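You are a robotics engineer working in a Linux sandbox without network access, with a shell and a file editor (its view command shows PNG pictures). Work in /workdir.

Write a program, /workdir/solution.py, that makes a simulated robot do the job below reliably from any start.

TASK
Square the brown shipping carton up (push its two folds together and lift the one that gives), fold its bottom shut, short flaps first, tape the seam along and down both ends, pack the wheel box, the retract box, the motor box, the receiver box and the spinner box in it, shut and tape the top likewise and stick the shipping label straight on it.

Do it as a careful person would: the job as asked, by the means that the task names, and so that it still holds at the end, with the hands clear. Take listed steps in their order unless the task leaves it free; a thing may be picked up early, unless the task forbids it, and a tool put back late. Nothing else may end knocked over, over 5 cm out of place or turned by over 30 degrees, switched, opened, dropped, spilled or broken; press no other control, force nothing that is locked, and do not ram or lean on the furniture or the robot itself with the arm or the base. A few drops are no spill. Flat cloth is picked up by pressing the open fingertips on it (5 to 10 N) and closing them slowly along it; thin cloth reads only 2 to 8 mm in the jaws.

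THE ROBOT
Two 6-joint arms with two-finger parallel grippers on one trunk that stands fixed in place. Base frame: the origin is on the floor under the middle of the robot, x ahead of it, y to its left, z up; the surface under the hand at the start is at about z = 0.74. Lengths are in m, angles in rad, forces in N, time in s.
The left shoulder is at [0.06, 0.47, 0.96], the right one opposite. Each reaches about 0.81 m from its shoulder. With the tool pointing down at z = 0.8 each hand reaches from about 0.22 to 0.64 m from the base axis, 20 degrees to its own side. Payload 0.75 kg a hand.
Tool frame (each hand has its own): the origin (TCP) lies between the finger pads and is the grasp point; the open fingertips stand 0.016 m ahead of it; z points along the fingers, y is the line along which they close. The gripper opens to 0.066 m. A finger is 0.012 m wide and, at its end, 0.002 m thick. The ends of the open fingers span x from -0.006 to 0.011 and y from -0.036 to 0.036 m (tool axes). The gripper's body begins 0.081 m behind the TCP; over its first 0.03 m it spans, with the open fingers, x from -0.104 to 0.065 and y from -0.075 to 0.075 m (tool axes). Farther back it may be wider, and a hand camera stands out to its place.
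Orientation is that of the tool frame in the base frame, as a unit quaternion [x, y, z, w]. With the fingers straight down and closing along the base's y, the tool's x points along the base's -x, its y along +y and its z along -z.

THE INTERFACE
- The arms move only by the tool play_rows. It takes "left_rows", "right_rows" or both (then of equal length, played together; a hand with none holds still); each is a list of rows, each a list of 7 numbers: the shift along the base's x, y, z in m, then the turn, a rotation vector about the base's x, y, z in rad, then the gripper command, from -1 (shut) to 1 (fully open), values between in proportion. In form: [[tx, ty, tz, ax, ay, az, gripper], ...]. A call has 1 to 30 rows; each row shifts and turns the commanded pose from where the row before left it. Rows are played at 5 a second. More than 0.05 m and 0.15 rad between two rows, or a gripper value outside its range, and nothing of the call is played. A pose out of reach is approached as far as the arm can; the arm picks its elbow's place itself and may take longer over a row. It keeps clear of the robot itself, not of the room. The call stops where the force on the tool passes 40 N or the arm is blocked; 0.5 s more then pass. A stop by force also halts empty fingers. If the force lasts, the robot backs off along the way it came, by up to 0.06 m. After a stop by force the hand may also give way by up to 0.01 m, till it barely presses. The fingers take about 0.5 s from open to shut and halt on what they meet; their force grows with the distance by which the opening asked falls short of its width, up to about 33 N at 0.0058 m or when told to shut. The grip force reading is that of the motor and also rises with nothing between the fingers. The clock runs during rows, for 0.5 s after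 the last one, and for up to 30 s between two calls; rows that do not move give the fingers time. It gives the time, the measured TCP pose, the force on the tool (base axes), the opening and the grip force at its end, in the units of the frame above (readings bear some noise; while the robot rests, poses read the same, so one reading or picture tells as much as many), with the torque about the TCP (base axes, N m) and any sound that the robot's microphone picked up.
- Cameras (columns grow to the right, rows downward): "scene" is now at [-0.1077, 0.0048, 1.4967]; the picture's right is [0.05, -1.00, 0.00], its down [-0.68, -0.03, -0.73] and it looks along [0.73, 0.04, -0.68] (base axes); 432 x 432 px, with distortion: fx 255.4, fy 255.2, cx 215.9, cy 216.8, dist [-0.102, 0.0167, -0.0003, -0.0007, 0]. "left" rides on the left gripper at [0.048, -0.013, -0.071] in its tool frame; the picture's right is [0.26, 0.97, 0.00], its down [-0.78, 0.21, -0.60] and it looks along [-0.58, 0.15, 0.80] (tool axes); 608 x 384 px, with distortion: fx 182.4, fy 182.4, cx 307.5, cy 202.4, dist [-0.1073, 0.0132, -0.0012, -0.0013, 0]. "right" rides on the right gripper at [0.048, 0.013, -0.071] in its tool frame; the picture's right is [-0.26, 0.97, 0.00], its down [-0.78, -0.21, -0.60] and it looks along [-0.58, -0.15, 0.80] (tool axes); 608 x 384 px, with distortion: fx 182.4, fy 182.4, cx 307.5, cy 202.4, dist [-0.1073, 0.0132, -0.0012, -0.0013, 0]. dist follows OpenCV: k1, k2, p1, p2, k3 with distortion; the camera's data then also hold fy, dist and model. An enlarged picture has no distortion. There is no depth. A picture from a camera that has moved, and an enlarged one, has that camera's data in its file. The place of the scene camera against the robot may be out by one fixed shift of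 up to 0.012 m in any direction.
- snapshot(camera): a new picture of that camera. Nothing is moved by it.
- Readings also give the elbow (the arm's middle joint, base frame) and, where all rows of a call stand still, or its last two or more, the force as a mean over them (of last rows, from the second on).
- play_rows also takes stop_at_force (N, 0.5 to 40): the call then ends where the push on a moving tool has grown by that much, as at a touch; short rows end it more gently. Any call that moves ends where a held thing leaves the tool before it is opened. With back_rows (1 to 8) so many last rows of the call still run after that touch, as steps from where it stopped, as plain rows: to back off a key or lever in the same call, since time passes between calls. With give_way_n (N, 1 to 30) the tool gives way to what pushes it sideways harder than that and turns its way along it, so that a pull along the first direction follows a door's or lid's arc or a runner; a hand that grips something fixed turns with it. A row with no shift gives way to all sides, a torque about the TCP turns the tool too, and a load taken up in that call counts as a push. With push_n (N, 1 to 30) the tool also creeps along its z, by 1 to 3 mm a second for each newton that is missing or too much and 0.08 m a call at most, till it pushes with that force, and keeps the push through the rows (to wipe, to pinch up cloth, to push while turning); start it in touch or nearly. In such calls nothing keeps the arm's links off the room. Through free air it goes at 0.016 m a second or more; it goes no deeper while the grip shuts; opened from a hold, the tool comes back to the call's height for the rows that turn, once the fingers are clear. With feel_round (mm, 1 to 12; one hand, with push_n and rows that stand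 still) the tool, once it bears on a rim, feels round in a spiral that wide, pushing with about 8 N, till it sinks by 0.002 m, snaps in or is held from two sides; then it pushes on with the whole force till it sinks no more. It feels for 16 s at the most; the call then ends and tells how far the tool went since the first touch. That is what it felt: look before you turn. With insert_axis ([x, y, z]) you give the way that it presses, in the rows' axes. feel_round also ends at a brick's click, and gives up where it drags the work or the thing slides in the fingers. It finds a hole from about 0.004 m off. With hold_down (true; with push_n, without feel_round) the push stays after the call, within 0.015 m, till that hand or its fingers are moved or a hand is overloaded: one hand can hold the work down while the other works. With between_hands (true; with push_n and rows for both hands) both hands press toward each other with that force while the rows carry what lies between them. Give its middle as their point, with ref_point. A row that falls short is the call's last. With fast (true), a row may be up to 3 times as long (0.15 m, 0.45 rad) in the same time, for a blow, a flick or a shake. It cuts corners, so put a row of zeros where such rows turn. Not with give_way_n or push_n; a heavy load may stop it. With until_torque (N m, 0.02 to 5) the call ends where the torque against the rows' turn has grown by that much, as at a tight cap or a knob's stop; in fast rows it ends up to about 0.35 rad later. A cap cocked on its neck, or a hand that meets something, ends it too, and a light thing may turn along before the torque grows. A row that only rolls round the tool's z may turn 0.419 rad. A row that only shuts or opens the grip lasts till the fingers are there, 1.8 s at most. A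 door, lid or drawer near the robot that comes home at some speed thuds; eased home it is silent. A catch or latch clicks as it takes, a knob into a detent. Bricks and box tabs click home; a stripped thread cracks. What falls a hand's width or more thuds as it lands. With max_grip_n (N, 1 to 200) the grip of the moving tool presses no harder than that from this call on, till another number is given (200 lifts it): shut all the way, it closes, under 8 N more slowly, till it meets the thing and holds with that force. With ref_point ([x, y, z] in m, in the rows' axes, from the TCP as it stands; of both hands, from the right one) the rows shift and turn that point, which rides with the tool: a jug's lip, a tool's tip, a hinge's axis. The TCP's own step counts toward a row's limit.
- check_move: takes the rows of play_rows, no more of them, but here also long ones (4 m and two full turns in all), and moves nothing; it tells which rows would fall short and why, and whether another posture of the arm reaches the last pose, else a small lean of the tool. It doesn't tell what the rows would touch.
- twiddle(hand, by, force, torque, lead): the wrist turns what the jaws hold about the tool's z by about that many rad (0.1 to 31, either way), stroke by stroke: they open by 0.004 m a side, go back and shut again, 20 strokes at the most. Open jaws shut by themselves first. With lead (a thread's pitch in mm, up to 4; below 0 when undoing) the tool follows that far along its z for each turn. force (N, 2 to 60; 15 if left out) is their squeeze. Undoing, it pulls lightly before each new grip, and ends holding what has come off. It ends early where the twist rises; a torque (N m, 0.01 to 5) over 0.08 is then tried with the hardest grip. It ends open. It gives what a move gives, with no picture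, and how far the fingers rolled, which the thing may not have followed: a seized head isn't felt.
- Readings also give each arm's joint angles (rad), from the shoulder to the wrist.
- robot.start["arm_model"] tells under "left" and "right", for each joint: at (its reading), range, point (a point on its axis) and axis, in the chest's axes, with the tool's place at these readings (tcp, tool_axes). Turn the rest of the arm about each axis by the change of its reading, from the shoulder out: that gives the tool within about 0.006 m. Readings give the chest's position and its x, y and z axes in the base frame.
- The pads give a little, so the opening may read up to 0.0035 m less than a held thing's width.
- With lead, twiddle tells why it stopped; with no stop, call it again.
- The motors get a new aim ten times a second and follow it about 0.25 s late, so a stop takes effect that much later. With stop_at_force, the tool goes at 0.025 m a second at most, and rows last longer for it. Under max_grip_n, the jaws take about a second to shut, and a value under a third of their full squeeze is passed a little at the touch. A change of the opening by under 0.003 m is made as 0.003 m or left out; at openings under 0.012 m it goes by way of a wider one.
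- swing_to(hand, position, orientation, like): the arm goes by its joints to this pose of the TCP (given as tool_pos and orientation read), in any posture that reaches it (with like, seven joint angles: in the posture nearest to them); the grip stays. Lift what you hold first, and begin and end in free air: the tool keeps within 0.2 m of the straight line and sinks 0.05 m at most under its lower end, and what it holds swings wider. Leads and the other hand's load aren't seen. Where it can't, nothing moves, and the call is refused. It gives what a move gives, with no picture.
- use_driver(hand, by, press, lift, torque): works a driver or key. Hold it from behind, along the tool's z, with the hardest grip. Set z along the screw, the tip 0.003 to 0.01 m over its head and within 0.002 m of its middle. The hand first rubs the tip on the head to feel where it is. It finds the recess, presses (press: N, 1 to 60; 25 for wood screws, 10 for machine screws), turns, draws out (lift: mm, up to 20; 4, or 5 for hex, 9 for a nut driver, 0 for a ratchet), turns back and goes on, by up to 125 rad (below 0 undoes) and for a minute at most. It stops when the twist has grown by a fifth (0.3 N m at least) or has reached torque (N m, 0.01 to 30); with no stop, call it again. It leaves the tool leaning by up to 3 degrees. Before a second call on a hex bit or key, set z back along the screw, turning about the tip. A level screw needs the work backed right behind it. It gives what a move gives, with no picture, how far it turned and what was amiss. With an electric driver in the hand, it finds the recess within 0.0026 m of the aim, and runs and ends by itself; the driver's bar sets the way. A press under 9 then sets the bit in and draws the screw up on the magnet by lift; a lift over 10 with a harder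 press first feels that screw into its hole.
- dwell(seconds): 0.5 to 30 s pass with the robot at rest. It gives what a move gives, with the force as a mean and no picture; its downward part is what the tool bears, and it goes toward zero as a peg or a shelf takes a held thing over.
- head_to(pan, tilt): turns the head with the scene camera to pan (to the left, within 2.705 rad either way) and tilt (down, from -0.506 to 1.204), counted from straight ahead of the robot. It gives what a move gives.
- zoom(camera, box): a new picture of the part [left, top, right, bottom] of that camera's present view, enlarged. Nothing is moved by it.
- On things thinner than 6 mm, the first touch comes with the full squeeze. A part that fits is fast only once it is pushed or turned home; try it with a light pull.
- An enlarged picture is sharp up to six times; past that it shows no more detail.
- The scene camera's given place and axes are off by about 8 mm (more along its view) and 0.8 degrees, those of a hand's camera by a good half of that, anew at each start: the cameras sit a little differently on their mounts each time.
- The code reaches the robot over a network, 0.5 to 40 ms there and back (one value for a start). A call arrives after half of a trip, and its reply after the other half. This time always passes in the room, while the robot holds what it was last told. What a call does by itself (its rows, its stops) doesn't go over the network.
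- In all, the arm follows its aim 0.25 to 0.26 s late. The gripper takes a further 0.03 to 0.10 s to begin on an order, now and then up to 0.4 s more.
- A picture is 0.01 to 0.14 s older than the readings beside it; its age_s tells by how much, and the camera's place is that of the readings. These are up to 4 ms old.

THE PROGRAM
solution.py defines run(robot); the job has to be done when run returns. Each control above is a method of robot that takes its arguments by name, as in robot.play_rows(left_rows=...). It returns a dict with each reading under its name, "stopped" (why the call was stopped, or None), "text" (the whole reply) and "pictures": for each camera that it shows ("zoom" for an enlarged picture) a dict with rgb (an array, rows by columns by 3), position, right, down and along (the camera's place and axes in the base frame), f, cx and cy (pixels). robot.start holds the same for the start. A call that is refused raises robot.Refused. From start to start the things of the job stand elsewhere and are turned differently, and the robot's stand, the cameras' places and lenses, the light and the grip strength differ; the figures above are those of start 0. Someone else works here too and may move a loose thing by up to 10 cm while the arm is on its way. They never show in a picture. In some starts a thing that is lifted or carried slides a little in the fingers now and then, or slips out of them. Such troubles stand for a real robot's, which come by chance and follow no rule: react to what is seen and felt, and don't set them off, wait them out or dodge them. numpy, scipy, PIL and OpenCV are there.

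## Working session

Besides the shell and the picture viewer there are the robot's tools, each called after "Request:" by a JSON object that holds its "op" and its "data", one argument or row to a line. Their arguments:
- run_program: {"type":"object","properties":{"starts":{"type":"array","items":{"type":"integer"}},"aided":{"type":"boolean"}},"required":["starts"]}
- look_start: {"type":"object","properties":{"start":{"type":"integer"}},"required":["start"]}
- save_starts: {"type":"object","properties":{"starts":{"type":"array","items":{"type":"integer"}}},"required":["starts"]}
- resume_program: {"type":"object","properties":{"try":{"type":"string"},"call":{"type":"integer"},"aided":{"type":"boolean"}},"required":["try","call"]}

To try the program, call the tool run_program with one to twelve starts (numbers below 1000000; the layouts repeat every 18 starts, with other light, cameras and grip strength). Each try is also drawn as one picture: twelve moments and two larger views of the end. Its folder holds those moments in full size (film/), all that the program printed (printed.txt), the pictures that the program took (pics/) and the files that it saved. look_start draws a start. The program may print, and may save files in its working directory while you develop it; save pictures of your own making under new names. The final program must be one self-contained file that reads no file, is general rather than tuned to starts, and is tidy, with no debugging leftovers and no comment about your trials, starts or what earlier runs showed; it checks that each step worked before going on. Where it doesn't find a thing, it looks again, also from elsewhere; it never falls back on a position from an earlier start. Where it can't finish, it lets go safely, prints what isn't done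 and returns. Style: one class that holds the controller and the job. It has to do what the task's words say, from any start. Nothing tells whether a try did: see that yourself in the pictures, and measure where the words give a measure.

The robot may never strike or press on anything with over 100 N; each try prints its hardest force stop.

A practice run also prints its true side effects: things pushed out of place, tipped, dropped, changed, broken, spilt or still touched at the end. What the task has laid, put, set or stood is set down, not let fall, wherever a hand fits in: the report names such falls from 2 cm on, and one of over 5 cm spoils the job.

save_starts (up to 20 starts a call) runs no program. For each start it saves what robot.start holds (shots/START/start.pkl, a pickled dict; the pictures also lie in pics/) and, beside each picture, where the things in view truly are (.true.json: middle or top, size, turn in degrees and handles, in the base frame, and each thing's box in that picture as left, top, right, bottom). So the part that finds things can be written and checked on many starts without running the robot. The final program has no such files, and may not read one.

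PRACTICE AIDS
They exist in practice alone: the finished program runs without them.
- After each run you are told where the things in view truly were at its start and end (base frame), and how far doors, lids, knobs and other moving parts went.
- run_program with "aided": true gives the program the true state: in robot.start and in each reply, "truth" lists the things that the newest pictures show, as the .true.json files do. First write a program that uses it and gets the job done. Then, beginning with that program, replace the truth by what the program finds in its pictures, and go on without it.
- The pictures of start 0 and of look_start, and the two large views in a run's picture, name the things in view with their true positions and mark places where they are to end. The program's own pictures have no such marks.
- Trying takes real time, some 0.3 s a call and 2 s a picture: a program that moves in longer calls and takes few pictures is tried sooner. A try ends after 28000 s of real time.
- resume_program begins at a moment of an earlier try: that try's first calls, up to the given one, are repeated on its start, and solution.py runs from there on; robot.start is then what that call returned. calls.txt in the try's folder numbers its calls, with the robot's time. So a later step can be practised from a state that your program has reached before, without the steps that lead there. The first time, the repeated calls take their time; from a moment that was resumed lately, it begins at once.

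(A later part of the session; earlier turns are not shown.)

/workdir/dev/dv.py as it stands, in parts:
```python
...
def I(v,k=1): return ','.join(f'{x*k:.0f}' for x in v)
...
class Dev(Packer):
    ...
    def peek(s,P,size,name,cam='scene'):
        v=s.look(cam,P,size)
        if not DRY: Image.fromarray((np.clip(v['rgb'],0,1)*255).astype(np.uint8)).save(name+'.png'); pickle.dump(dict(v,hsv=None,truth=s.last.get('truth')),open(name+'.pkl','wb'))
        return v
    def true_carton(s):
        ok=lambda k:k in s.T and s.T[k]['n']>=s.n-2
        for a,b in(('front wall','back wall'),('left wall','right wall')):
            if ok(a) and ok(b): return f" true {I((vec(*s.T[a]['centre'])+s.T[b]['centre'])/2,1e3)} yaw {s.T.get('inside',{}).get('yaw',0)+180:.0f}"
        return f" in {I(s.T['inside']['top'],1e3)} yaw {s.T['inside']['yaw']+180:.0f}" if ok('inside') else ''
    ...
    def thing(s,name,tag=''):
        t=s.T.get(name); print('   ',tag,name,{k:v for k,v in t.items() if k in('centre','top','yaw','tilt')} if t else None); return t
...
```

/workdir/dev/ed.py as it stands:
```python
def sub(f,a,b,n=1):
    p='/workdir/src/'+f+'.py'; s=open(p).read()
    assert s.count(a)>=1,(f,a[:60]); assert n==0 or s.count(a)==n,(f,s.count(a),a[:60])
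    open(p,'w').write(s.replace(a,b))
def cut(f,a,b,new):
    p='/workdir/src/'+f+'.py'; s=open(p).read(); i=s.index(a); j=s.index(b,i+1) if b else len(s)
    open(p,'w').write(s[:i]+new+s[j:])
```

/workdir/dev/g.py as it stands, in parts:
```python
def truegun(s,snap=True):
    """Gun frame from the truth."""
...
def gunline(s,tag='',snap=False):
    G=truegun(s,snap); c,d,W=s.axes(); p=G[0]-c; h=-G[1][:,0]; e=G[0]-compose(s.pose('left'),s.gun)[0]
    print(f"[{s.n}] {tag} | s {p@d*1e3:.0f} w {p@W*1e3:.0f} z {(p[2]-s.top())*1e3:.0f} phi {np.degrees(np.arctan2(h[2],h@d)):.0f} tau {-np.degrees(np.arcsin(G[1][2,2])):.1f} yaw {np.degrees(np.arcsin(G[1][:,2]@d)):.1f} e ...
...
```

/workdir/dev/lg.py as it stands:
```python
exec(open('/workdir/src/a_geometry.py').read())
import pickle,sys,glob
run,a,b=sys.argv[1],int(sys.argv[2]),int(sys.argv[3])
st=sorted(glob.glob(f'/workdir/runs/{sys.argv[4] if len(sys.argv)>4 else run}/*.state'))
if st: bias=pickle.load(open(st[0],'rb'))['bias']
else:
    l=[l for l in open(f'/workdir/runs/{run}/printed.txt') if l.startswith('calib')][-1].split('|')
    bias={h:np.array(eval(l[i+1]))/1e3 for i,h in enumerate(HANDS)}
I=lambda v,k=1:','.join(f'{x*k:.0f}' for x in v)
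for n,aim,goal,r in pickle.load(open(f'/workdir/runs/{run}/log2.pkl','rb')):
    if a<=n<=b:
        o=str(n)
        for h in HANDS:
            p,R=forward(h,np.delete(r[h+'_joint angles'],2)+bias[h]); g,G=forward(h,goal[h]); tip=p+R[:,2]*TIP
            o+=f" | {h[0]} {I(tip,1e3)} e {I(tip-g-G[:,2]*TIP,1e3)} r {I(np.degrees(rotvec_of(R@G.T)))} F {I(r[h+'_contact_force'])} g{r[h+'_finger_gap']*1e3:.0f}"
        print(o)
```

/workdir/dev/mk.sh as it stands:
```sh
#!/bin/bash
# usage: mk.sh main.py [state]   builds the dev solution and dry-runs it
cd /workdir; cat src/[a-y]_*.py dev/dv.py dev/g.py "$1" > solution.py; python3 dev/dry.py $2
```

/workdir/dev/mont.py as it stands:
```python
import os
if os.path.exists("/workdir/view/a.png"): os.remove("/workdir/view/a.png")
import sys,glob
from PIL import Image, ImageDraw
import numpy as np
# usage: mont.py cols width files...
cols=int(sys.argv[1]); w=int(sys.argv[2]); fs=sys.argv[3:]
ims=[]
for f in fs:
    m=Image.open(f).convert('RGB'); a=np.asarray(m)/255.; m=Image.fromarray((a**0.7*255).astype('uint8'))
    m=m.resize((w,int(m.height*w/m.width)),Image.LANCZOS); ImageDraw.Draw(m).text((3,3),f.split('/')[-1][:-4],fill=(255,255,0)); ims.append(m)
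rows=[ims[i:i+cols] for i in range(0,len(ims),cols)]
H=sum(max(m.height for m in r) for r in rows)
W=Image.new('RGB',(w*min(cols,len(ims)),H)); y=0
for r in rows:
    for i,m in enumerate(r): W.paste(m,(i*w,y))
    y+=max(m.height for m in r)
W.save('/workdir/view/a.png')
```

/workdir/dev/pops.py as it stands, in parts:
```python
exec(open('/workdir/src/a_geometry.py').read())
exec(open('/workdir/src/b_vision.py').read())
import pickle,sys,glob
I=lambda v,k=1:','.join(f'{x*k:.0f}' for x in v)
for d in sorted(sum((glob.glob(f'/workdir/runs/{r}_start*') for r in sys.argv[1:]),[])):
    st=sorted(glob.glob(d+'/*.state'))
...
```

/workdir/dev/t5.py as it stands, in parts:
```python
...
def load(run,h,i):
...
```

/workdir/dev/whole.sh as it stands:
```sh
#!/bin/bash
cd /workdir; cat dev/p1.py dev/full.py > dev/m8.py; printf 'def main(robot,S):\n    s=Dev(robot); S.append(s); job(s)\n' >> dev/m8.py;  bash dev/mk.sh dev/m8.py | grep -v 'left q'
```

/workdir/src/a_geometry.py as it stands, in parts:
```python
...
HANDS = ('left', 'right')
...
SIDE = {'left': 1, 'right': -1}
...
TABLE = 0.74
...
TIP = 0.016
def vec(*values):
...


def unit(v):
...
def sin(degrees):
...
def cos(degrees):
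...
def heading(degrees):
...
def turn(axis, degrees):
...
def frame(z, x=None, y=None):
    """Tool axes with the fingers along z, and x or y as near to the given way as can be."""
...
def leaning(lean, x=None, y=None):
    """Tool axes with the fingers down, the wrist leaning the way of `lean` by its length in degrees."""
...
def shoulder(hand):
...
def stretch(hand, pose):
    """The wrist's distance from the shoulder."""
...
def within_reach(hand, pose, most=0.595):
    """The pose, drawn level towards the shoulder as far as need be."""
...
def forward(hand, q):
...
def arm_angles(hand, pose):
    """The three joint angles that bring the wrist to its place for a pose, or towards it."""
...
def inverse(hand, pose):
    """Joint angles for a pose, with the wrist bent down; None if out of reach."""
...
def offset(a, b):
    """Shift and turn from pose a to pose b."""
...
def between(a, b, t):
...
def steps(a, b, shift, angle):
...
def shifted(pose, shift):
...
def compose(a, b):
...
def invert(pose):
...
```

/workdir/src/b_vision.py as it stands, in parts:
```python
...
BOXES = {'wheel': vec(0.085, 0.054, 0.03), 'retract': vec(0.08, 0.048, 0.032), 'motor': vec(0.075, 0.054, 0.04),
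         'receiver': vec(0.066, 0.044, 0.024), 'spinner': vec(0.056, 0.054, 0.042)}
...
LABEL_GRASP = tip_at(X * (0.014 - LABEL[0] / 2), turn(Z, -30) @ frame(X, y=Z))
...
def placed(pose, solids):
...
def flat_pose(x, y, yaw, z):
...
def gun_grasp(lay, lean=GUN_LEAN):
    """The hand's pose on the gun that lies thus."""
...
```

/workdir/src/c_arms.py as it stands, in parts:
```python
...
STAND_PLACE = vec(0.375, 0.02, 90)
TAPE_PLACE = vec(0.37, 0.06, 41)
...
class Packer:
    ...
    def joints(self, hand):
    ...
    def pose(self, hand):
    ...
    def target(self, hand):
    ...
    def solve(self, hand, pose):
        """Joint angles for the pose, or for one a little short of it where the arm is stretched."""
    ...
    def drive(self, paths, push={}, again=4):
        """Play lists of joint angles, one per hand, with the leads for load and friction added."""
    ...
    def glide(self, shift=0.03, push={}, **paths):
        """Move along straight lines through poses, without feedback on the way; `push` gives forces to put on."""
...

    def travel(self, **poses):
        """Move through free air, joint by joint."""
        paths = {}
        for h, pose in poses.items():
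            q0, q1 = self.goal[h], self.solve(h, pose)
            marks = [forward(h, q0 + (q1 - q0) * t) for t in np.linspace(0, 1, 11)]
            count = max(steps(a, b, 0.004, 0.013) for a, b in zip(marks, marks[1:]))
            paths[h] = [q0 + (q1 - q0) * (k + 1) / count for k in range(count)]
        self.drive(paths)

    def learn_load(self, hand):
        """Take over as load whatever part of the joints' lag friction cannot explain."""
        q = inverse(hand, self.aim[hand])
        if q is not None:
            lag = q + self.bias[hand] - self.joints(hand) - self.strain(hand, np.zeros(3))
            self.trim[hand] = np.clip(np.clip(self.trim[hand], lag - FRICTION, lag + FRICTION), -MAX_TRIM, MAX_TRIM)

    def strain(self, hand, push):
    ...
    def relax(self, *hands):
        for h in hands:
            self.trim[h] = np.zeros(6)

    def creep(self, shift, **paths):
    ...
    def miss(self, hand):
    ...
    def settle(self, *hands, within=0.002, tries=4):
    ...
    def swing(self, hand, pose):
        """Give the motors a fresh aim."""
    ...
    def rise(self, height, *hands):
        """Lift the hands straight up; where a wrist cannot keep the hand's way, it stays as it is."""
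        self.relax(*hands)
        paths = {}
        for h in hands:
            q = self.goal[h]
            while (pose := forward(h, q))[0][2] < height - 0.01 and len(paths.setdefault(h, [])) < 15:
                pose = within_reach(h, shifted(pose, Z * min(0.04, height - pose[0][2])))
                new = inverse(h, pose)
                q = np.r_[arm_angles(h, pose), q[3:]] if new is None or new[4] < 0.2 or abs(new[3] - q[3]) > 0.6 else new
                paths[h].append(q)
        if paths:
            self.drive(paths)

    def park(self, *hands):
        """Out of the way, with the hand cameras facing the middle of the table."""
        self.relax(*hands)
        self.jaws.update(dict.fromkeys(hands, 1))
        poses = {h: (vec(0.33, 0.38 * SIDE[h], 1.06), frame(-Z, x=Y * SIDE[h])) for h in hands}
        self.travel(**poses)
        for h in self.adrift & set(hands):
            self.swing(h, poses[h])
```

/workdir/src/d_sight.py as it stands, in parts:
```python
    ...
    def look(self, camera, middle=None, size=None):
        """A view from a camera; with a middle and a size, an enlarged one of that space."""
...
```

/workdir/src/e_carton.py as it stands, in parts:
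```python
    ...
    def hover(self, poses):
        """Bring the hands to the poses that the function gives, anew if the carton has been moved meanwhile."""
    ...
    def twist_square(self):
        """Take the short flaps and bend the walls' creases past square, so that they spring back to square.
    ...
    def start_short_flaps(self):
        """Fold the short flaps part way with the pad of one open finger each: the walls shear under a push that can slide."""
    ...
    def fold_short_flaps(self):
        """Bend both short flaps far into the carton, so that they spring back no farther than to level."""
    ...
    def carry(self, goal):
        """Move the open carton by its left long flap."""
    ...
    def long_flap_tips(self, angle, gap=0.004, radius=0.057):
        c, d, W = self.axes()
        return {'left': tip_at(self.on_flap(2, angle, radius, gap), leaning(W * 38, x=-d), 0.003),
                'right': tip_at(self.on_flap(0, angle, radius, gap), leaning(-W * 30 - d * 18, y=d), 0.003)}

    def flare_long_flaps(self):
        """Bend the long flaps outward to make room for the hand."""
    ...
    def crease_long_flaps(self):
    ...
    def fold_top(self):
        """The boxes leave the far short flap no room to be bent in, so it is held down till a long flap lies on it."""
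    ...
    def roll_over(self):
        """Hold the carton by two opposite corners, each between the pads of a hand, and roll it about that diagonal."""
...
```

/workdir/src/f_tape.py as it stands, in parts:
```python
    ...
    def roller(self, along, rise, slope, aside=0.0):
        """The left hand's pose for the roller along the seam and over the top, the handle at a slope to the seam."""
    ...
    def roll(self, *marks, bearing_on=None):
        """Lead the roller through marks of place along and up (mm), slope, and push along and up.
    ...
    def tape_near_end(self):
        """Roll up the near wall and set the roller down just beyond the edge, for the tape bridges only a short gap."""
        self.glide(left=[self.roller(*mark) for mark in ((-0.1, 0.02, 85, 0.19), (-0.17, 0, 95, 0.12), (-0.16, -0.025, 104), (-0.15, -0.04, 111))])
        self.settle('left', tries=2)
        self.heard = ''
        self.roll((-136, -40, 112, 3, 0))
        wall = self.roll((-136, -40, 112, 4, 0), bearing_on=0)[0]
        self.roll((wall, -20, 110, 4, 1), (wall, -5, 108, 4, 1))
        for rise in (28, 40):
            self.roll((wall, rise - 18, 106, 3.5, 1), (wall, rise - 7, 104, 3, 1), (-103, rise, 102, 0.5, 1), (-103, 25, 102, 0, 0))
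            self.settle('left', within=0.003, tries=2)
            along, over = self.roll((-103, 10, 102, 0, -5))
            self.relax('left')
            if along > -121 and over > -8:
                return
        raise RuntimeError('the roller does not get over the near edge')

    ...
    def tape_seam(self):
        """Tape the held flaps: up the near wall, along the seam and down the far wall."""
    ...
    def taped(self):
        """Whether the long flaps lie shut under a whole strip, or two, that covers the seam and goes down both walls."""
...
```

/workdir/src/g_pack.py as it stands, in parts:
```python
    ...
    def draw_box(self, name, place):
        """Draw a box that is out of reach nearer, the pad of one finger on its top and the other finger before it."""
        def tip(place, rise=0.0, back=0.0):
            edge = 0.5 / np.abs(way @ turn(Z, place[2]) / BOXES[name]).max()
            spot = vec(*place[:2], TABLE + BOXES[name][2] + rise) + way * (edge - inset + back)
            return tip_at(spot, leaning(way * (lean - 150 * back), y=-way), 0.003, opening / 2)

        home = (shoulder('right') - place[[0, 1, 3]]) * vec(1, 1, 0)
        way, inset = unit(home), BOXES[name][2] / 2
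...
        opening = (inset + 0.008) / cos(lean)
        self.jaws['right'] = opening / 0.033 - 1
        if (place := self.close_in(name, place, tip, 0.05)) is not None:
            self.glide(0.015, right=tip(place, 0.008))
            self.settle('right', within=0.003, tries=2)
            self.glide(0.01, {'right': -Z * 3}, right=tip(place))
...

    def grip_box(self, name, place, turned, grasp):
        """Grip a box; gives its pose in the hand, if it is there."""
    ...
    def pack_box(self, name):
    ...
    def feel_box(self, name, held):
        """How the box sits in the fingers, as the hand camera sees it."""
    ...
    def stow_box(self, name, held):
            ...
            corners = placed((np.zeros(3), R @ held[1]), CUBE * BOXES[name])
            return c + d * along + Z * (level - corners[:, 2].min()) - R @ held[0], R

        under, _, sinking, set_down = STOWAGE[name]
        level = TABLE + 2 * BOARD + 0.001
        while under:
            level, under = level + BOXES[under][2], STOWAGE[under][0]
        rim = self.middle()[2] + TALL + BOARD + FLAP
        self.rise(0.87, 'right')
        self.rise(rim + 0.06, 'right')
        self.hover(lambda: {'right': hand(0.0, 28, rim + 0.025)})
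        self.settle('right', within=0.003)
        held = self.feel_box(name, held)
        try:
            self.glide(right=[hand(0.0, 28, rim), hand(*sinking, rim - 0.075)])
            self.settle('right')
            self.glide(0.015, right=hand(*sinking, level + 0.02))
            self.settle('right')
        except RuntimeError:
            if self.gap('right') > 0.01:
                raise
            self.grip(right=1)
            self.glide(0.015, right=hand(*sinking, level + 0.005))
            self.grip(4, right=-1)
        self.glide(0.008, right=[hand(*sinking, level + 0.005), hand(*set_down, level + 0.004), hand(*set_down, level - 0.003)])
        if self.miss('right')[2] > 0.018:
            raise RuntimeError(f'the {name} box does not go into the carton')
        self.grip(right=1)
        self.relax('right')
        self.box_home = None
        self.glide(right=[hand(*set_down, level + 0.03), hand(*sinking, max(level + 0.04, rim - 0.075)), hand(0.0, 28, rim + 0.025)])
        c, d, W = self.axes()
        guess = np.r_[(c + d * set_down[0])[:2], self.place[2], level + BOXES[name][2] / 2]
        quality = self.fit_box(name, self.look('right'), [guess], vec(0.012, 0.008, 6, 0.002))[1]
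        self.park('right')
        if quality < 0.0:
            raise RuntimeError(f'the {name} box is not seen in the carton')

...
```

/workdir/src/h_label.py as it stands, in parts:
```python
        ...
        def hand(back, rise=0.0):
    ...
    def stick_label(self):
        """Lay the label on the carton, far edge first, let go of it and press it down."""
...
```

```bash
cd /workdir; python3 dev/lg.py 098_start38 826 850 094_start38 | cut -d'|' -f1,2; python3 - <<'E'
import pickle,numpy as np
np.set_printoptions(precision=2,suppress=True)
for r,ns in (('094_start38',range(827,836)),('098_start38',range(827,838))):
    for n,aim,goal,x in pickle.load(open(f'runs/{r}/log2.pkl','rb')):
        if n in ns: print(r[:3],n,np.delete(x['left_joint angles'],2),goal['left'])
E
```

```text
826 | l 373,316,1098 e 1,2,4 r -1,1,-1 F 9,1,-3 g22 
827 | l 373,316,1095 e 1,2,1 r -0,0,1 F 8,2,-4 g22 
829 | l 175,-120,980 e -9,-1,1 r 0,1,-3 F 1,12,-4 g22 
830 | l 182,-120,979 e -1,-0,0 r -0,-0,-0 F -0,12,-4 g22 
831 | l 198,-113,977 e 6,-1,-0 r 0,-0,1 F -3,-16,-2 g22 
833 | l 198,-110,977 e 3,0,-0 r 0,-0,1 F -5,-18,-0 g22 
835 | l 203,-103,993 e 2,0,-7 r 1,-0,1 F -4,-17,-5 g22 
837 | l 208,-98,1009 e 2,1,-9 r 1,0,1 F -5,-6,-9 g22 
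839 | l 234,-89,1031 e 23,6,-6 r 3,-2,0 F 2,-1,-10 g22 
841 | l 234,-86,1039 e 19,6,-11 r 4,-2,0 F 1,-8,-7 g22 
843 | l 244,-75,1055 e 4,-5,-5 r 1,-0,-0 F 1,-15,-2 g22 
845 | l 239,-75,1052 e -0,-5,-5 r 0,0,-0 F 1,-15,-1 g22 
847 | l 239,-72,1057 e -1,-2,-0 r -0,0,-0 F 2,-14,-2 g22 
848 | l 237,-68,1039 e -2,2,-4 r -1,1,1 F 1,-4,3 g22 
094 827 [-0.11 -0.24  2.03  1.07  1.4  -0.81] [-0.1  -0.24  2.03  1.07  1.39 -0.84]
094 829 [ 1.63  0.55  1.24 -0.93  1.02  0.96] [ 1.62  0.58  1.22 -0.93  1.06  0.98]
094 830 [ 1.62  0.58  1.21 -0.94  1.07  0.99] [ 1.62  0.58  1.22 -0.93  1.06  0.98]
094 831 [ 1.61  0.59  1.21 -0.94  1.08  1.01] [ 1.62  0.58  1.22 -0.93  1.06  0.98]
094 832 [ 1.57  0.57  1.26 -0.95  1.07  1.05] [ 1.61  0.56  1.26 -0.94  1.05  0.99]
094 833 [ 1.55  0.53  1.32 -0.96  1.04  1.06] [ 1.58  0.52  1.33 -0.96  1.01  1.  ]
094 834 [ 1.52  0.47  1.38 -0.91  1.01  1.05] [ 1.54  0.43  1.39 -0.92  0.97  0.96]
094 835 [ 1.5   0.43  1.38 -0.86  1.01  1.  ] [ 1.52  0.39  1.38 -0.87  0.97  0.92]
098 827 [-0.11 -0.24  2.03  1.07  1.4  -0.81] [-0.1  -0.24  2.03  1.07  1.39 -0.84]
098 829 [ 1.62  0.56  1.23 -0.89  1.05  0.94] [ 1.61  0.58  1.2  -0.9   1.08  0.95]
098 830 [ 1.62  0.58  1.2  -0.91  1.09  0.98] [ 1.61  0.58  1.2  -0.9   1.08  0.95]
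098 831 [ 1.59  0.58  1.22 -0.92  1.08  0.97] [ 1.6   0.56  1.24 -0.92  1.06  0.96]
098 833 [ 1.59  0.56  1.24 -0.93  1.08  0.98] [ 1.6   0.55  1.26 -0.92  1.06  0.96]
098 835 [ 1.57  0.52  1.25 -0.89  1.07  0.95] [ 1.58  0.5   1.26 -0.88  1.05  0.92]
098 837 [ 1.56  0.48  1.25 -0.85  1.07  0.92] [ 1.56  0.46  1.26 -0.84  1.05  0.89]
```

```bash
cd /workdir; cat > dev/n8.py <<'E'
def main(robot,S):
    s=Dev(robot,'094_start38/21hold',808); S.append(s)
    lay=flat_pose(0,0,0,0); s.gun=compose(invert(gun_grasp(lay)),lay)
    s.look('left'); s.peek(None,None,'a','left'); gunline(s,'',True); G=truegun(s); H=s.pose('left'); print(I(offset(compose(H,s.gun),G),1e3)); g=compose(invert(G),H); print('pinch in gun',I(placed(g,Z*TIP),1e3), g[1]); s.thing('red tape gun')
    s.peek(vec(0.24,-0.06,0.85),0.3,'b','right')
E
bash dev/mk.sh dev/n8.py 094_start38/21hold | tail -3
```

```text
dry ok 813
```

Request:
{"op": "resume_program", "data": {
  "try": "094_start38",
  "call": 833,
  "aided": true
}}

```text
start 38: the program ran to its end; ended at 901 s after 5 calls; force stops 0; side effects: spares carton back top is still touched; spares carton front top is still touched; tape gun is still touched; picture: runs/099_start38/film.png
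truly, at the start (base frame, m): wheel box middle [0.671, -0.089, 0.755], turned -4.0 degrees; brown shipping carton inside top [0.445, 0.059, 0.828], turned -97.0 degrees; retract box middle [0.334, -0.293, 0.756], turned 108.0 degrees; motor box middle [0.41, -0.411, 0.76], turned -150.0 degrees; receiver box middle [0.575, -0.354, 0.752], turned -37.0 degrees; spinner box middle [0.447, -0.291, 0.761], turned -167.0 degrees; shipping label middle [0.592, 0.473, 0.815], turned -93.0 degrees; brown shipping carton left bottom flap middle [0.404, 0.099, 0.749], turned to 0.0 degrees (shut 90.0, open 0.0); brown shipping carton front bottom flap middle [0.396, 0.065, 0.742], turned to 0.0 degrees (shut 90.0, open 0.0); brown shipping carton back bottom flap middle [0.376, -0.104, 0.752], turned to 0.0 degrees (shut 90.0, open 0.0); brown shipping carton back wall middle [0.469, -0.115, 0.752], turned to 178.0 degrees (shut 90.0, open 0.0); brown shipping carton left wall middle [0.493, 0.089, 0.749], turned to 2.0 degrees (shut 90.0, open 0.0); brown shipping carton back top flap middle [0.563, -0.125, 0.752], turned to 0.0 degrees (shut 90.0, open 0.0); brown shipping carton left top flap middle [0.582, 0.079, 0.749], turned to 0.0 degrees (shut 90.0, open 0.0); brown shipping carton front top flap middle [0.582, 0.043, 0.742], turned to 0.0 degrees (shut 90.0, open 0.0); red tape gun middle [0.482, 0.319, 0.769], turned 2.0 degrees
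truly, at the end (base frame, m): brown shipping carton middle [0.417, -0.008, 0.792], turned -138.0 degrees; shipping label middle [0.592, 0.473, 0.815], turned -93.0 degrees; brown shipping carton front top flap middle [0.388, 0.024, 0.843], turned to 90.3 degrees (shut 90.0, open 0.0); brown shipping carton back top flap middle [0.333, 0.092, 0.844], turned to 89.0 degrees (shut 90.0, open 0.0); red tape gun middle [0.204, -0.097, 0.918], turned 28.0 degrees; brown shipping carton right top flap middle [0.303, 0.004, 0.838], turned to 91.2 degrees (shut 90.0, open 0.0); brown shipping carton back wall middle [0.304, 0.124, 0.792], turned to 88.1 degrees (shut 90.0, open 0.0); brown shipping carton right wall middle [0.27, -0.024, 0.792], turned to 91.9 degrees (shut 90.0, open 0.0)
truly, parts that move: brown shipping carton left bottom flap turns from 90 (shut) to 0 (open) degrees: 0 at the start, 0 to 0 on the way, 0 at the end; brown shipping carton front bottom flap turns from 90 (shut) to 0 (open) degrees: 0 at the start, 0 to 0 on the way, 0 at the end; brown shipping carton back bottom flap turns from 90 (shut) to 0 (open) degrees: 0 at the start, 0 to 0 on the way, 0 at the end; brown shipping carton back wall turns from 90 (shut) to 0 (open) degrees: 178 at the start, 88.1 to 178 on the way, 88.1 at the end; brown shipping carton left wall turns from 90 (shut) to 0 (open) degrees: 2 at the start, 2 to 2 on the way, 2 at the end; brown shipping carton back top flap turns from 90 (shut) to 0 (open) degrees: 0 at the start, 0 to 89 on the way, 89 at the end; brown shipping carton left top flap turns from 90 (shut) to 0 (open) degrees: 0 at the start, 0 to 0 on the way, 0 at the end; brown shipping carton front top flap turns from 90 (shut) to 0 (open) degrees: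 0 at the start, 0 to 90.3 on the way, 90.3 at the end
```

```bash
cd /workdir; d=runs/$(ls runs | tail -1); grep -v '^ *$' $d/printed.txt | cut -c1-150; python3 dev/mont.py 2 550 $d/a.png $d/b.png
```

```text
[811]  | s -136 w -15 z -57 phi 103 tau 3.9 yaw -2.1 err -19,-22,-10 g 23
1,-29,-10,-129,43,-35
pinch in gun -189,34,-8 [[ 0.691 -0.123  0.712]
 [-0.08  -0.992 -0.093]
 [ 0.718  0.007 -0.696]]
     red tape gun {'centre': [0.204, -0.097, 0.918], 'yaw': 28.0, 'tilt': 94}
```

View /workdir/view/a.png

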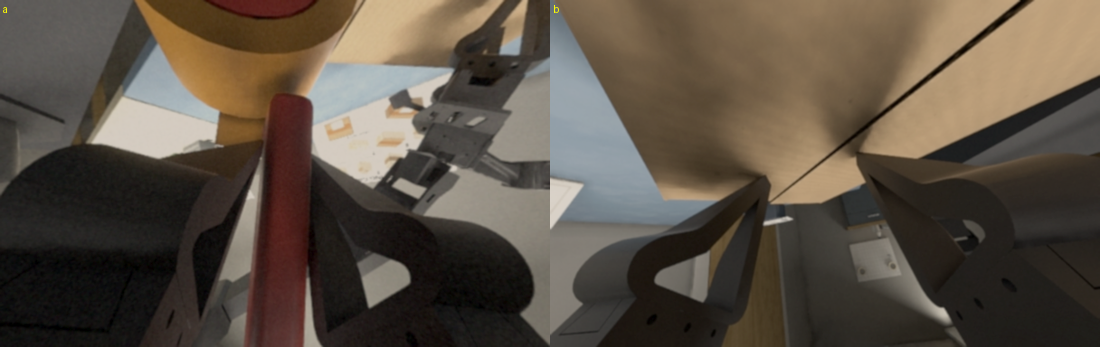

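```bash
cd /workdir; cat > dev/walls.py <<'E'
exec(open('/workdir/src/a_geometry.py').read())
exec(open('/workdir/src/b_vision.py').read())
import pickle,sys,glob,re
I=lambda v,k=1:','.join(f'{x*k:.0f}' for x in v)
for d in sorted(sum((glob.glob(f'/workdir/runs/{r}_start*') for r in sys.argv[1:]),[])):
    txt=open(d+'/printed.txt').read(); L=pickle.load(open(d+'/log2.pkl','rb'))
    heard={int(a):b for a,b in re.findall(r'<(\d+) play_rows> heard: ([a-z, ]*)',txt)}
    for name,n0 in re.findall(r'SAVED (\d+hold) (\d+)',txt):
        st=pickle.load(open(f'{d}/{name}.state','rb')); n0=int(n0); bias=st['bias']; D=heading(st['place'][2])
        M=[l for l in L if l[0]>n0]
        k=next((i for i,l in enumerate(M) if np.abs(l[2]['right']-st['goal']['right']).max()>1e-6),None)
        if k is None: continue
        E=[]
        for n,aim,goal,r in M[:k]:
            p=forward('left',np.delete(r['left_joint angles'],2)+bias['left'])[0]; g=forward('left',goal['left'])[0]
            if p[1]<0: E.append(f"{(p-g)@D*1e3:.0f}"+('r' if 'rip' in heard.get(n,'') else '')+('S' if 'snap' in heard.get(n,'') else ''))
        rest=''.join(heard.get(l[0],'').replace('rip','r').replace('snap','S').replace(', ','').strip() for l in M[k:k+35])
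        print(d[-11:],name,' '.join(E),'|',rest)
E
python3 dev/walls.py 091 094
```

```text
091_start36 10hold -4 1 -1 2r 2 4r 6r 8 20 2 -1 -0 1 | rrrrrrrrrrrS
091_start36 21hold -2 1 3r 3 6 6 14 18 2 -2 -0 1 | rrrrrrrrrSrrS
091_start36 23hold -1 1 3r 4 4 5r 10 21 2 -1 -0 -0r | rrrrrrrrrSrS
091_start40 10hold -4 -0 -1 3r 1 3r 4 24r 17 2 -2 -1 -0 | rrrrrrrrrrS
091_start41 09hold -2 0 -1 3r 2 3r 4r 8r 19 4 -1 -1 0 -2 | rrrrrrrrrS
091_start41 20hold -0 1 1 3r 3 3 4r 24r 19 2 -0 -1 -1 | rrrrrrrrrSrS
091_start42 10hold -2 -0 -0 4r 2 5r 6r 21 20 2 -2 -0 -1r | rrrrrrr
091_start44 10hold -3 -1 0r 0 1r 2 24r 18 2 -1 -0 -1 | rrrrrrrrrS
091_start44 21hold -2 -1 1r 0 2r 11r 21 20 3 0 0 1 | rrrrrrrrrSrS
091_start45 10hold -2 0 -3 0r 3 4r 4 25r 18 1 -0 -2 | rrrrrrrrrS
091_start46 11hold -5 -0 -0 1r 5 4 4r 28 20 4 -0 0 1 | rrrrrrrrr
091_start47 11hold -11 1 2r 2 4r 3r 13r 19 2 -2 1 -1 | rrrrrrrrrrrS
094_start37 11hold -2 1 1 3r 3 6r 5r 8r 20 3 1 -0 -2 | rrrrrrrrrS
094_start38 10hold -5 1 1 3r 2 3r 2r 12r 18 2 -1 -1 -1 | rrrrrrrrrrrS
094_start38 21hold -11 -3 8 20 22 13 13 11 16 6 3 -1 -1 0 | 
094_start38 23hold -7 1 1 6r 1 4 4r 11r 25 5 -1 -1 -3 | rrrrrrS
094_start40 10hold -3 0 -0 2r 1 4 4r 26r 18 3 -2 -1 0 | rrrrrrrrrS
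094_start45 10hold -3 1 -0 2 2r 3 3r 22 18 3 -2 0 1 | rrrrrrrrrrS
```

```bash
cd /workdir; python3 dev/lg.py 094_start38 938 951 | cut -c1-150;  python3 dev/lg.py 094_start37 396 417 | cut -d'|' -f1,3
```

```text
938 | l 429,-56,1047 e 4,3,-3 r 0,2,0 F -9,8,2 g22 | r 386,-138,845 e -1,-3,-2 r 0,0,-0 F -1,-2,14 g0
939 | l 548,3,1024 e 5,4,-6 r -0,2,0 F -7,3,4 g22 | r 386,-138,845 e -1,-3,-2 r 0,-0,-0 F -3,-1,14 g0
940 | l 550,5,1023 e 7,6,-7 r 0,2,0 F -6,2,5 g22 | r 383,-137,846 e -4,-2,-2 r 0,0,0 F -6,-4,15 g19
941 | l 537,7,1035 e 7,0,-16 r 1,2,0 F 22,-13,-0 g22 | r 387,-136,1035 e 0,-0,-12 r -1,1,-0 F 2,-0,-4 g20
942 | l 536,7,1037 e 6,0,-14 r 1,2,-0 F 17,-10,-2 g22 | r 329,-379,1040 e -1,1,-4 r -0,1,0 F 6,2,2 g66
943 | l 533,10,1028 e 40,-19,-113 r 2,3,-1 F 2,-2,-1 g22 | r 329,-380,1040 e -1,0,-4 r -0,1,0 F 1,0,2 g66
944 | l 533,10,1028 e -0,0,-1 r 0,0,0 F 2,-1,-2 g22 | r 329,-380,1040 e -1,0,-4 r -0,1,0 F 2,0,2 g66
945 | l 528,11,1019 e 5,-4,-31 r 1,4,1 F 12,-7,4 g22 | r 329,-380,1040 e -1,0,-4 r -0,1,0 F 2,-0,2 g66
946 | l 528,11,1019 e -0,0,0 r -0,0,-0 F 10,-7,4 g22 | r 329,-380,1040 e -1,-0,-4 r -0,1,0 F 1,1,1 g66
947 | l 520,18,1017 e 4,-1,-33 r 2,2,-0 F 11,-6,2 g22 | r 329,-380,1040 e -1,-0,-4 r -0,1,0 F 2,0,0 g66
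948 | l 521,18,1017 e 0,-0,-1 r 0,0,0 F 11,-5,4 g22 | r 329,-380,1040 e -1,-0,-4 r -0,1,0 F -0,1,1 g66
949 | l 513,22,1025 e 4,-2,-25 r 1,2,-0 F 20,-11,-7 g22 | r 329,-380,1040 e -1,-0,-4 r -0,1,0 F 0,0,1 g66
950 | l 513,22,1025 e 3,-2,-25 r 1,2,-0 F 21,-12,-7 g22 | r 330,-379,1042 e 0,1,-2 r -0,1,0 F -3,-0,-2 g66
951 | l 511,25,1021 e 41,-23,-119 r 2,2,-1 F -16,10,-6 g22 | r 331,-378,1042 e 1,2,-2 r 0,0,0 F 2,1,3 g66
396 | r 460,-270,744 e 1,-1,-2 r 0,-0,-0 F -0,-1,3 g66
397 | r 460,-270,744 e 1,-1,-2 r 0,-0,0 F 0,1,4 g49
398 | r 457,-274,851 e -3,-5,-5 r -2,2,0 F 0,1,-5 g49
399 | r 460,-272,972 e 0,-3,-4 r -2,2,-0 F -12,-6,-5 g49
400 | r 359,52,953 e -1,0,-11 r -1,1,0 F 7,14,-1 g49
402 | r 313,127,951 e -7,-0,-14 r -1,1,1 F -5,-14,-4 g49
405 | r 321,123,953 e 2,-4,-12 r -2,1,-1 F -4,-13,-3 g49
406 | r 322,126,964 e 3,-1,-0 r -0,-0,-1 F 2,5,0 g49
407 | r 320,127,947 e 1,-0,-17 r -1,0,-0 F 5,19,1 g49
408 | r 318,127,960 e -1,-0,-5 r -0,0,0 F 2,7,-4 g49
410 | r 356,143,874 e 5,1,10 r 1,-0,0 F 1,1,2 g49
411 | r 353,140,858 e 2,-2,-6 r -1,0,0 F -4,-13,-2 g49
412 | r 349,142,855 e -3,0,-9 r -0,0,0 F 5,16,-3 g49
413 | r 350,142,862 e -2,-0,-2 r -0,0,0 F 0,-0,-4 g49
414 | r 350,144,864 e -1,2,-0 r 0,0,0 F 7,18,-3 g49
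415 | r 350,143,863 e -1,1,-1 r 0,0,0 F 6,17,-2 g49
416 | r 332,79,1033 e 4,1,-13 r -1,1,0 F 0,2,-4 g49
417 | r 457,-271,850 e -2,-2,-6 r -2,2,0 F 3,0,1 g48
```

```bash
cd /workdir; cat > /tmp/t.py <<'E'
exec(open('src/a_geometry.py').read()); exec(open('src/b_vision.py').read())
import pickle
np.set_printoptions(precision=2,suppress=True)
L={l[0]:l for l in pickle.load(open('runs/094_start37/log2.pkl','rb'))}
a,b=L[399][2]['right'],L[400][2]['right']; print(a,b)
for t in np.linspace(0,1,9):
    P=forward('right',a+(b-a)*t); print((placed(P,Z*TIP)*1e3).round(),round(np.degrees(np.arccos(-P[1][2,2]))))
E
python3 /tmp/t.py
```

```text
[ 0.43  0.71  0.79  0.1   2.08 -2.92] [ 1.12  0.55  1.11 -0.22  1.03  0.48]
[ 459. -269.  976.] 26
[ 460. -232.  965.] 19
[ 459. -194.  956.] 13
[ 454. -154.  950.] 6
[ 445. -114.  948.] 3
[432. -72. 948.] 9
[414. -30. 951.] 15
[390.  11. 956.] 21
[359.  52. 964.] 28
```

```bash
cd /workdir; python3 - <<'E'
exec(open('dev/ed.py').read())
sub('c_arms',"""                pose = within_reach(h, shifted(pose, Z * min(0.04, height - pose[0][2])))
""","""                pose = within_reach(h, shifted(pose, Z * min(0.04, height - pose[0][2])), max(0.57, stretch(h, pose) - 0.005))
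""")
cut('c_arms',"    def travel(self, **poses):","    def learn_load(",'''    def travel(self, **poses):
        """Move through free air, joint by joint, without dipping."""
        def joints_at(t):
            q = q0 + (q1 - q0) * t
            passing = forward(h, q)
            dip = between(self.target(h), forward(h, q1), t)[0][2] - passing[0][2]
            return np.r_[arm_angles(h, within_reach(h, shifted(passing, Z * dip), 0.6)), q[3:]] if dip > 0.002 else q

        paths = {}
        for h, pose in poses.items():
            q0, q1 = self.goal[h], self.solve(h, pose)
            marks = [forward(h, joints_at(t)) for t in np.linspace(0, 1, 11)]
            count = max(steps(a, b, 0.004, 0.013) for a, b in zip(marks, marks[1:]))
            paths[h] = [joints_at((k + 1) / count) for k in range(count)]
        self.drive(paths)

''')
sub('g_pack',"""        self.rise(0.87, 'right')
        self.rise(rim + 0.06, 'right')
        self.hover(lambda: {'right': hand(0.0, 28, rim + 0.025)})
        self.settle('right', within=0.003)
        held = self.feel_box(name, held)
""","""        self.rise(rim + 0.08, 'right')
        self.hover(lambda: {'right': hand(0.0, 28, rim + 0.05)})
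        self.glide(right=hand(0.0, 28, rim + 0.025))
        self.settle('right', within=0.003)
        held = self.feel_box(name, held)
""")
sub('g_pack',"""max(level + 0.04, rim - 0.075)), hand(0.0, 28, rim + 0.025)])""","""max(level + 0.04, rim - 0.075)), hand(0.0, 28, rim + 0.035)])""")
sub('g_pack',"""        way, inset = unit(home), BOXES[name][2] / 2
        lean = np.interp(np.linalg.norm(home), [0.65, 0.775], [17, 54])
        opening = (inset + 0.008) / cos(lean)
""","""        way, lean = unit(home), np.interp(np.linalg.norm(home), [0.65, 0.775], [17, 54])
        opening = min((BOXES[name][2] - 0.001) / sin(lean), 0.055)
        inset = opening * cos(lean) / 2
""")
sub('g_pack',"""            self.glide(0.015, right=tip(place, 0.008))
            self.settle('right', within=0.003, tries=2)
            self.glide(0.01, {'right': -Z * 3}, right=tip(place))
            self.glide(0.008, {'right': way * 2 - Z * 3}, right=tip(place, 0, 0.045))
""","""            self.glide(0.015, right=tip(place, 0.008))
            self.settle('right', within=0.003, tries=1)
            self.glide(0.01, {'right': -Z * 3}, right=tip(place))
            if self.miss('right')[2] < 0.009:
                self.glide(0.008, {'right': way * 2 - Z * 3}, right=tip(place, 0, 0.045))
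""")
sub('f_tape',"""        self.roll((wall, -20, 110, 4, 1), (wall, -5, 108, 4, 1))
""","""        self.roll((wall, -20, 110, 4, 1), (wall, -5, 108, 4, 1))
        if 'rip' not in self.heard:
            self.glide(left=self.roller(-0.16, 0, 104))
            raise RuntimeError('the tape does not take hold on the near wall')
""")
E
bash dev/whole.sh; cat dev/q2.py | head -30
```

```text
dry ok 523
exec(open('/workdir/dev/off.py').read())
import json
def layout(k):
    t=json.load(open(glob.glob(f'/workdir/shots/{k}/pics/*scene*.true.json')[0]))
    t=t if isinstance(t,list) else t.get('things',t)
    return {x['name'].split()[0]:vec(*x['centre'][:2],x['yaw']) for x in t if x['name'].endswith(' box')}
if __name__=='__main__':
  for k in range(18):
    o=f'{k}'
    for n,b in layout(k).items():
        rad=vec(*b[:2],0)-shoulder('right')*vec(1,1,0); r=np.linalg.norm(rad)
        def best(p,off):
            ds=[]
            for y in ((0,180) if n!='spinner' else (0,90,180,270)):
                u=heading(b[2]+y); w=vec(*b[:2],0.74+BOXES[n][2]-0.008)+u*off+0.2*(u*sin(p)+Z*cos(p)); ds.append(np.linalg.norm(w-shoulder('right')))
            return min(ds)
        if best(22,0.008)>0.575: o+=f' | {n[:3]} r{r:.2f} a{abs(wrap(b[2]-bearing(rad),180 if n!="spinner" else 90)):.0f} d {best(22,0.008):.3f} {best(35,0.02):.3f} {best(48,0.025):.3f}'
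    print(o)
```

```bash
cd /workdir; cat > dev/fuzz.py <<'E'
import glob,sys,collections,traceback
exec(''.join(open(f).read() for f in sorted(glob.glob('/workdir/src/[a-y]_*.py'))))
rng=np.random.default_rng(int(sys.argv[2]) if len(sys.argv)>2 else 0)
class F(Packer):
    def __init__(s):
        s.goal={h:inverse(h,(vec(0.33,0.38*SIDE[h],1.06),frame(-Z,x=Y*SIDE[h]))) for h in HANDS}; g=s.goal
        s.joints=lambda h:g[h]; s.reading=lambda h:forward(h,g[h])
        Packer.__init__(s,type('R',(),{'start':{}})); s.joints=lambda h:s.goal[h]; s.notes=set(); s.width=0.022
    def call(s,*a,**k): return {'text':'','stopped':None}
    def gap(s,h): return s.width if s.jaws[h]<-0.9 else 0.06
    def drive(s,paths,push={},again=0):
        st=[f for f in traceback.extract_stack() if f.name not in('drive','glide','travel','creep','roll','<module>','hover','squeeze','rise','park','<lambda>','insist','trial','settle')][-1]; w=f'{st.name}:{st.lineno}'
        for h,p in paths.items():
            for q in p:
                if np.abs(q-s.goal[h]).max()>0.6: s.notes.add(f'jump {h} {w}')
                if q[4]<0.12: s.notes.add(f'straight {h} {w}')
                s.goal[h]=q
                if stretch(h,forward(h,q))>0.597: s.notes.add(f'stretch {h} {w}')
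        s.heard+='rip'
    def survey(s,*a,**k): return 0
    def tell_apart(s,*a): s.stance,s.place,s.upper,s.lower=s.expected[-1]
    def look(s,*a): return None
    def learn_load(s,h): pass
    def fit_box(s,name,view,g,sp): return g[0],1
    def find_box(s,name): return s.box.copy()
    def feel_box(s,name,held): return compose((vec(rng.normal(0,0.003),0,rng.normal(0,0.002)),turn(Y,rng.normal(0,2))),held)
    def draw_box(s,name,place):
        Packer.draw_box(s,name,place); s.box[:2]+=unit(shoulder('right')[:2]-place[:2])*0.045; s.notes.add('(draw)')
    def find_gun(s): return s.lay
    def fit_gun(s,*a): return s.lay
    def slide_gun(s,lay,goal): Packer.slide_gun(s,lay,goal); s.lay=goal
    def locate(s,*a,**k): return rng.normal(0,1,6)*vec(0.005,0,0.003,0,0.06,0),1
    def roller_place(s):
        return Packer.roller_place(s)+vec(6 if Packer.roller_place(s)[0]<0 else -8,0)
    def find_label(s): return s.label
    def feel_label(s): return LABEL_GRASP
    def fit_label(s,v,g,sp): return g[0],1
    def tape_shows(s,*a): return np.ones(1,bool)
def trial(kind):
    s=F(); s.stance='upright'; s.place=np.r_[TAPE_PLACE+rng.normal(0,1,3)*vec(0.008,0.008,2.5),89]; info=''
    s.lay=flat_pose(rng.uniform(0.49,0.68),rng.uniform(0.255,0.31),rng.uniform(-8,8),0.769); s.label=flat_pose(rng.uniform(0.42,0.6),rng.uniform(0.465,0.52),rng.uniform(-8,8),0.815)
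    try:
        if kind=='box':
            name=rng.choice(list(BOXES)); s.width=BOXES[name][1]
            while True:
                p=vec(rng.uniform(0.24,0.72),rng.uniform(-0.47,-0.07))
                if np.any(np.abs((p-s.place[:2])@turn(Z,s.place[2])[:2,:2])>(0.19,0.18)) and np.linalg.norm(p-shoulder('right')[:2])<0.775: break
            s.box=np.r_[p,rng.uniform(0,360),TABLE+BOXES[name][2]/2]; info=f'{name} {s.box.round(2)} r {np.linalg.norm(p-shoulder("right")[:2]):.2f}'; s.pack_box(name)
        if kind in('bottom','top'):
            if kind=='bottom': s.stance='on stilts'
            s.upper[:]=48,90,48,90; s.tape_seam(); s.strips=[True]; s.taped(); info=str(s.lay[0].round(2))
        if kind=='fold': s.flare_long_flaps(); s.fold_top()
        if kind=='label': s.stick_label()
        if kind=='roll': s.stance='on stilts'; s.roll_over(); s.place[:3]+=rng.normal(0,1,3)*vec(0.012,0.012,6); s.carry(TAPE_PLACE)
        if kind=='start':
            s.stance='on stilts'; s.place=np.r_[STAND_PLACE+rng.normal(0,1,3)*vec(0.012,0.012,4),32]; s.twist_square(); s.place[:3]+=rng.normal(0,1,3)*vec(0.01,0.01,4)
            s.start_short_flaps(); s.fold_short_flaps(); s.carry(TAPE_PLACE); s.crease_long_flaps()
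    except RuntimeError as e:
        st=[f for f in traceback.extract_tb(e.__traceback__) if f.name not in('drive','glide','travel','creep','roll','hover','squeeze','rise','park','<lambda>','insist','trial','solve','route','<listcomp>')][-1]
        s.notes.add(f'ERR {st.name}:{st.lineno} {str(e)[:27]}')
    return s.notes,info+f' {(s.place*vec(1e3,1e3,1,1)).round()}'
for kind in sys.argv[1].split(','):
    C=collections.defaultdict(list); N=250 if kind=='box' else 25
    for _ in range(N):
        notes,info=trial(kind)
        for n in notes: C[n].append(info)
    print('==',kind,N)
    for n,l in sorted(C.items()): print(' ',n,len(l),l[0])
E
cat src/[a-y]_*.py > /tmp/all.py; time python3 dev/fuzz.py box,bottom,top,fold,label,roll,start
```

```text
== box 250
  (draw) 44 spinner [ 7.1000e-01 -2.0000e-01  2.3417e+02  7.6000e-01] r 0.71 [366.  57.  42.  89.]
  stretch right stow_box:1502 2 receiver [ 0.31 -0.34 19.07  0.75] r 0.28 [378.  76.  38.  89.]
  stretch right stow_box:1508 2 receiver [ 0.31 -0.34 19.07  0.75] r 0.28 [378.  76.  38.  89.]
== bottom 25
  jump left return_gun:1212 23 [0.51 0.3  0.77] [390.  61.  38.  89.]
  jump left take_gun:1199 25 [0.51 0.3  0.77] [390.  61.  38.  89.]
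  stretch left tape_far_end:1303 1 [0.51 0.3  0.77] [390.  61.  38.  89.]
  stretch left tape_far_end:1305 1 [0.51 0.3  0.77] [390.  61.  38.  89.]
  stretch left tape_far_end:1306 1 [0.51 0.3  0.77] [390.  61.  38.  89.]
  stretch left tape_far_end:1312 1 [0.51 0.3  0.77] [390.  61.  38.  89.]
  stretch right tape_along:1292 1 [0.58 0.26 0.77] [377.  72.  44.  89.]
  stretch right tape_along:1294 1 [0.58 0.26 0.77] [377.  72.  44.  89.]
== top 25
  jump left return_gun:1212 21 [0.59 0.27 0.77] [372.  71.  39.  89.]
  jump left take_gun:1199 24 [0.59 0.27 0.77] [372.  71.  39.  89.]
== fold 25
  straight left fold_long_flaps:1027 8  [353.  70.  42.  89.]
== label 25
== roll 25
== start 25
real	0m38.049s
user	0m37.264s
sys	0m0.206s
```

```bash
cd /workdir; python3 - <<'E'
exec(open('dev/ed.py').read())
sub('e_carton',"leaning(W * 38, x=-d), 0.003),","leaning(W * (33 if self.stance == 'upright' else 38), x=-d), 0.003),")
sub('c_arms',"""        for h in self.adrift & set(hands):
            self.swing(h, poses[h])""","""        for h in hands:
            if h in self.adrift or np.abs(self.joints(h) - self.goal[h]).max() > 0.4:
                self.swing(h, poses[h])""")
E
python3 dev/fuzz.py fold; bash dev/whole.sh; rm -rf src_100; cp -r src src_100
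```

```text
== fold 25
dry ok 523
```

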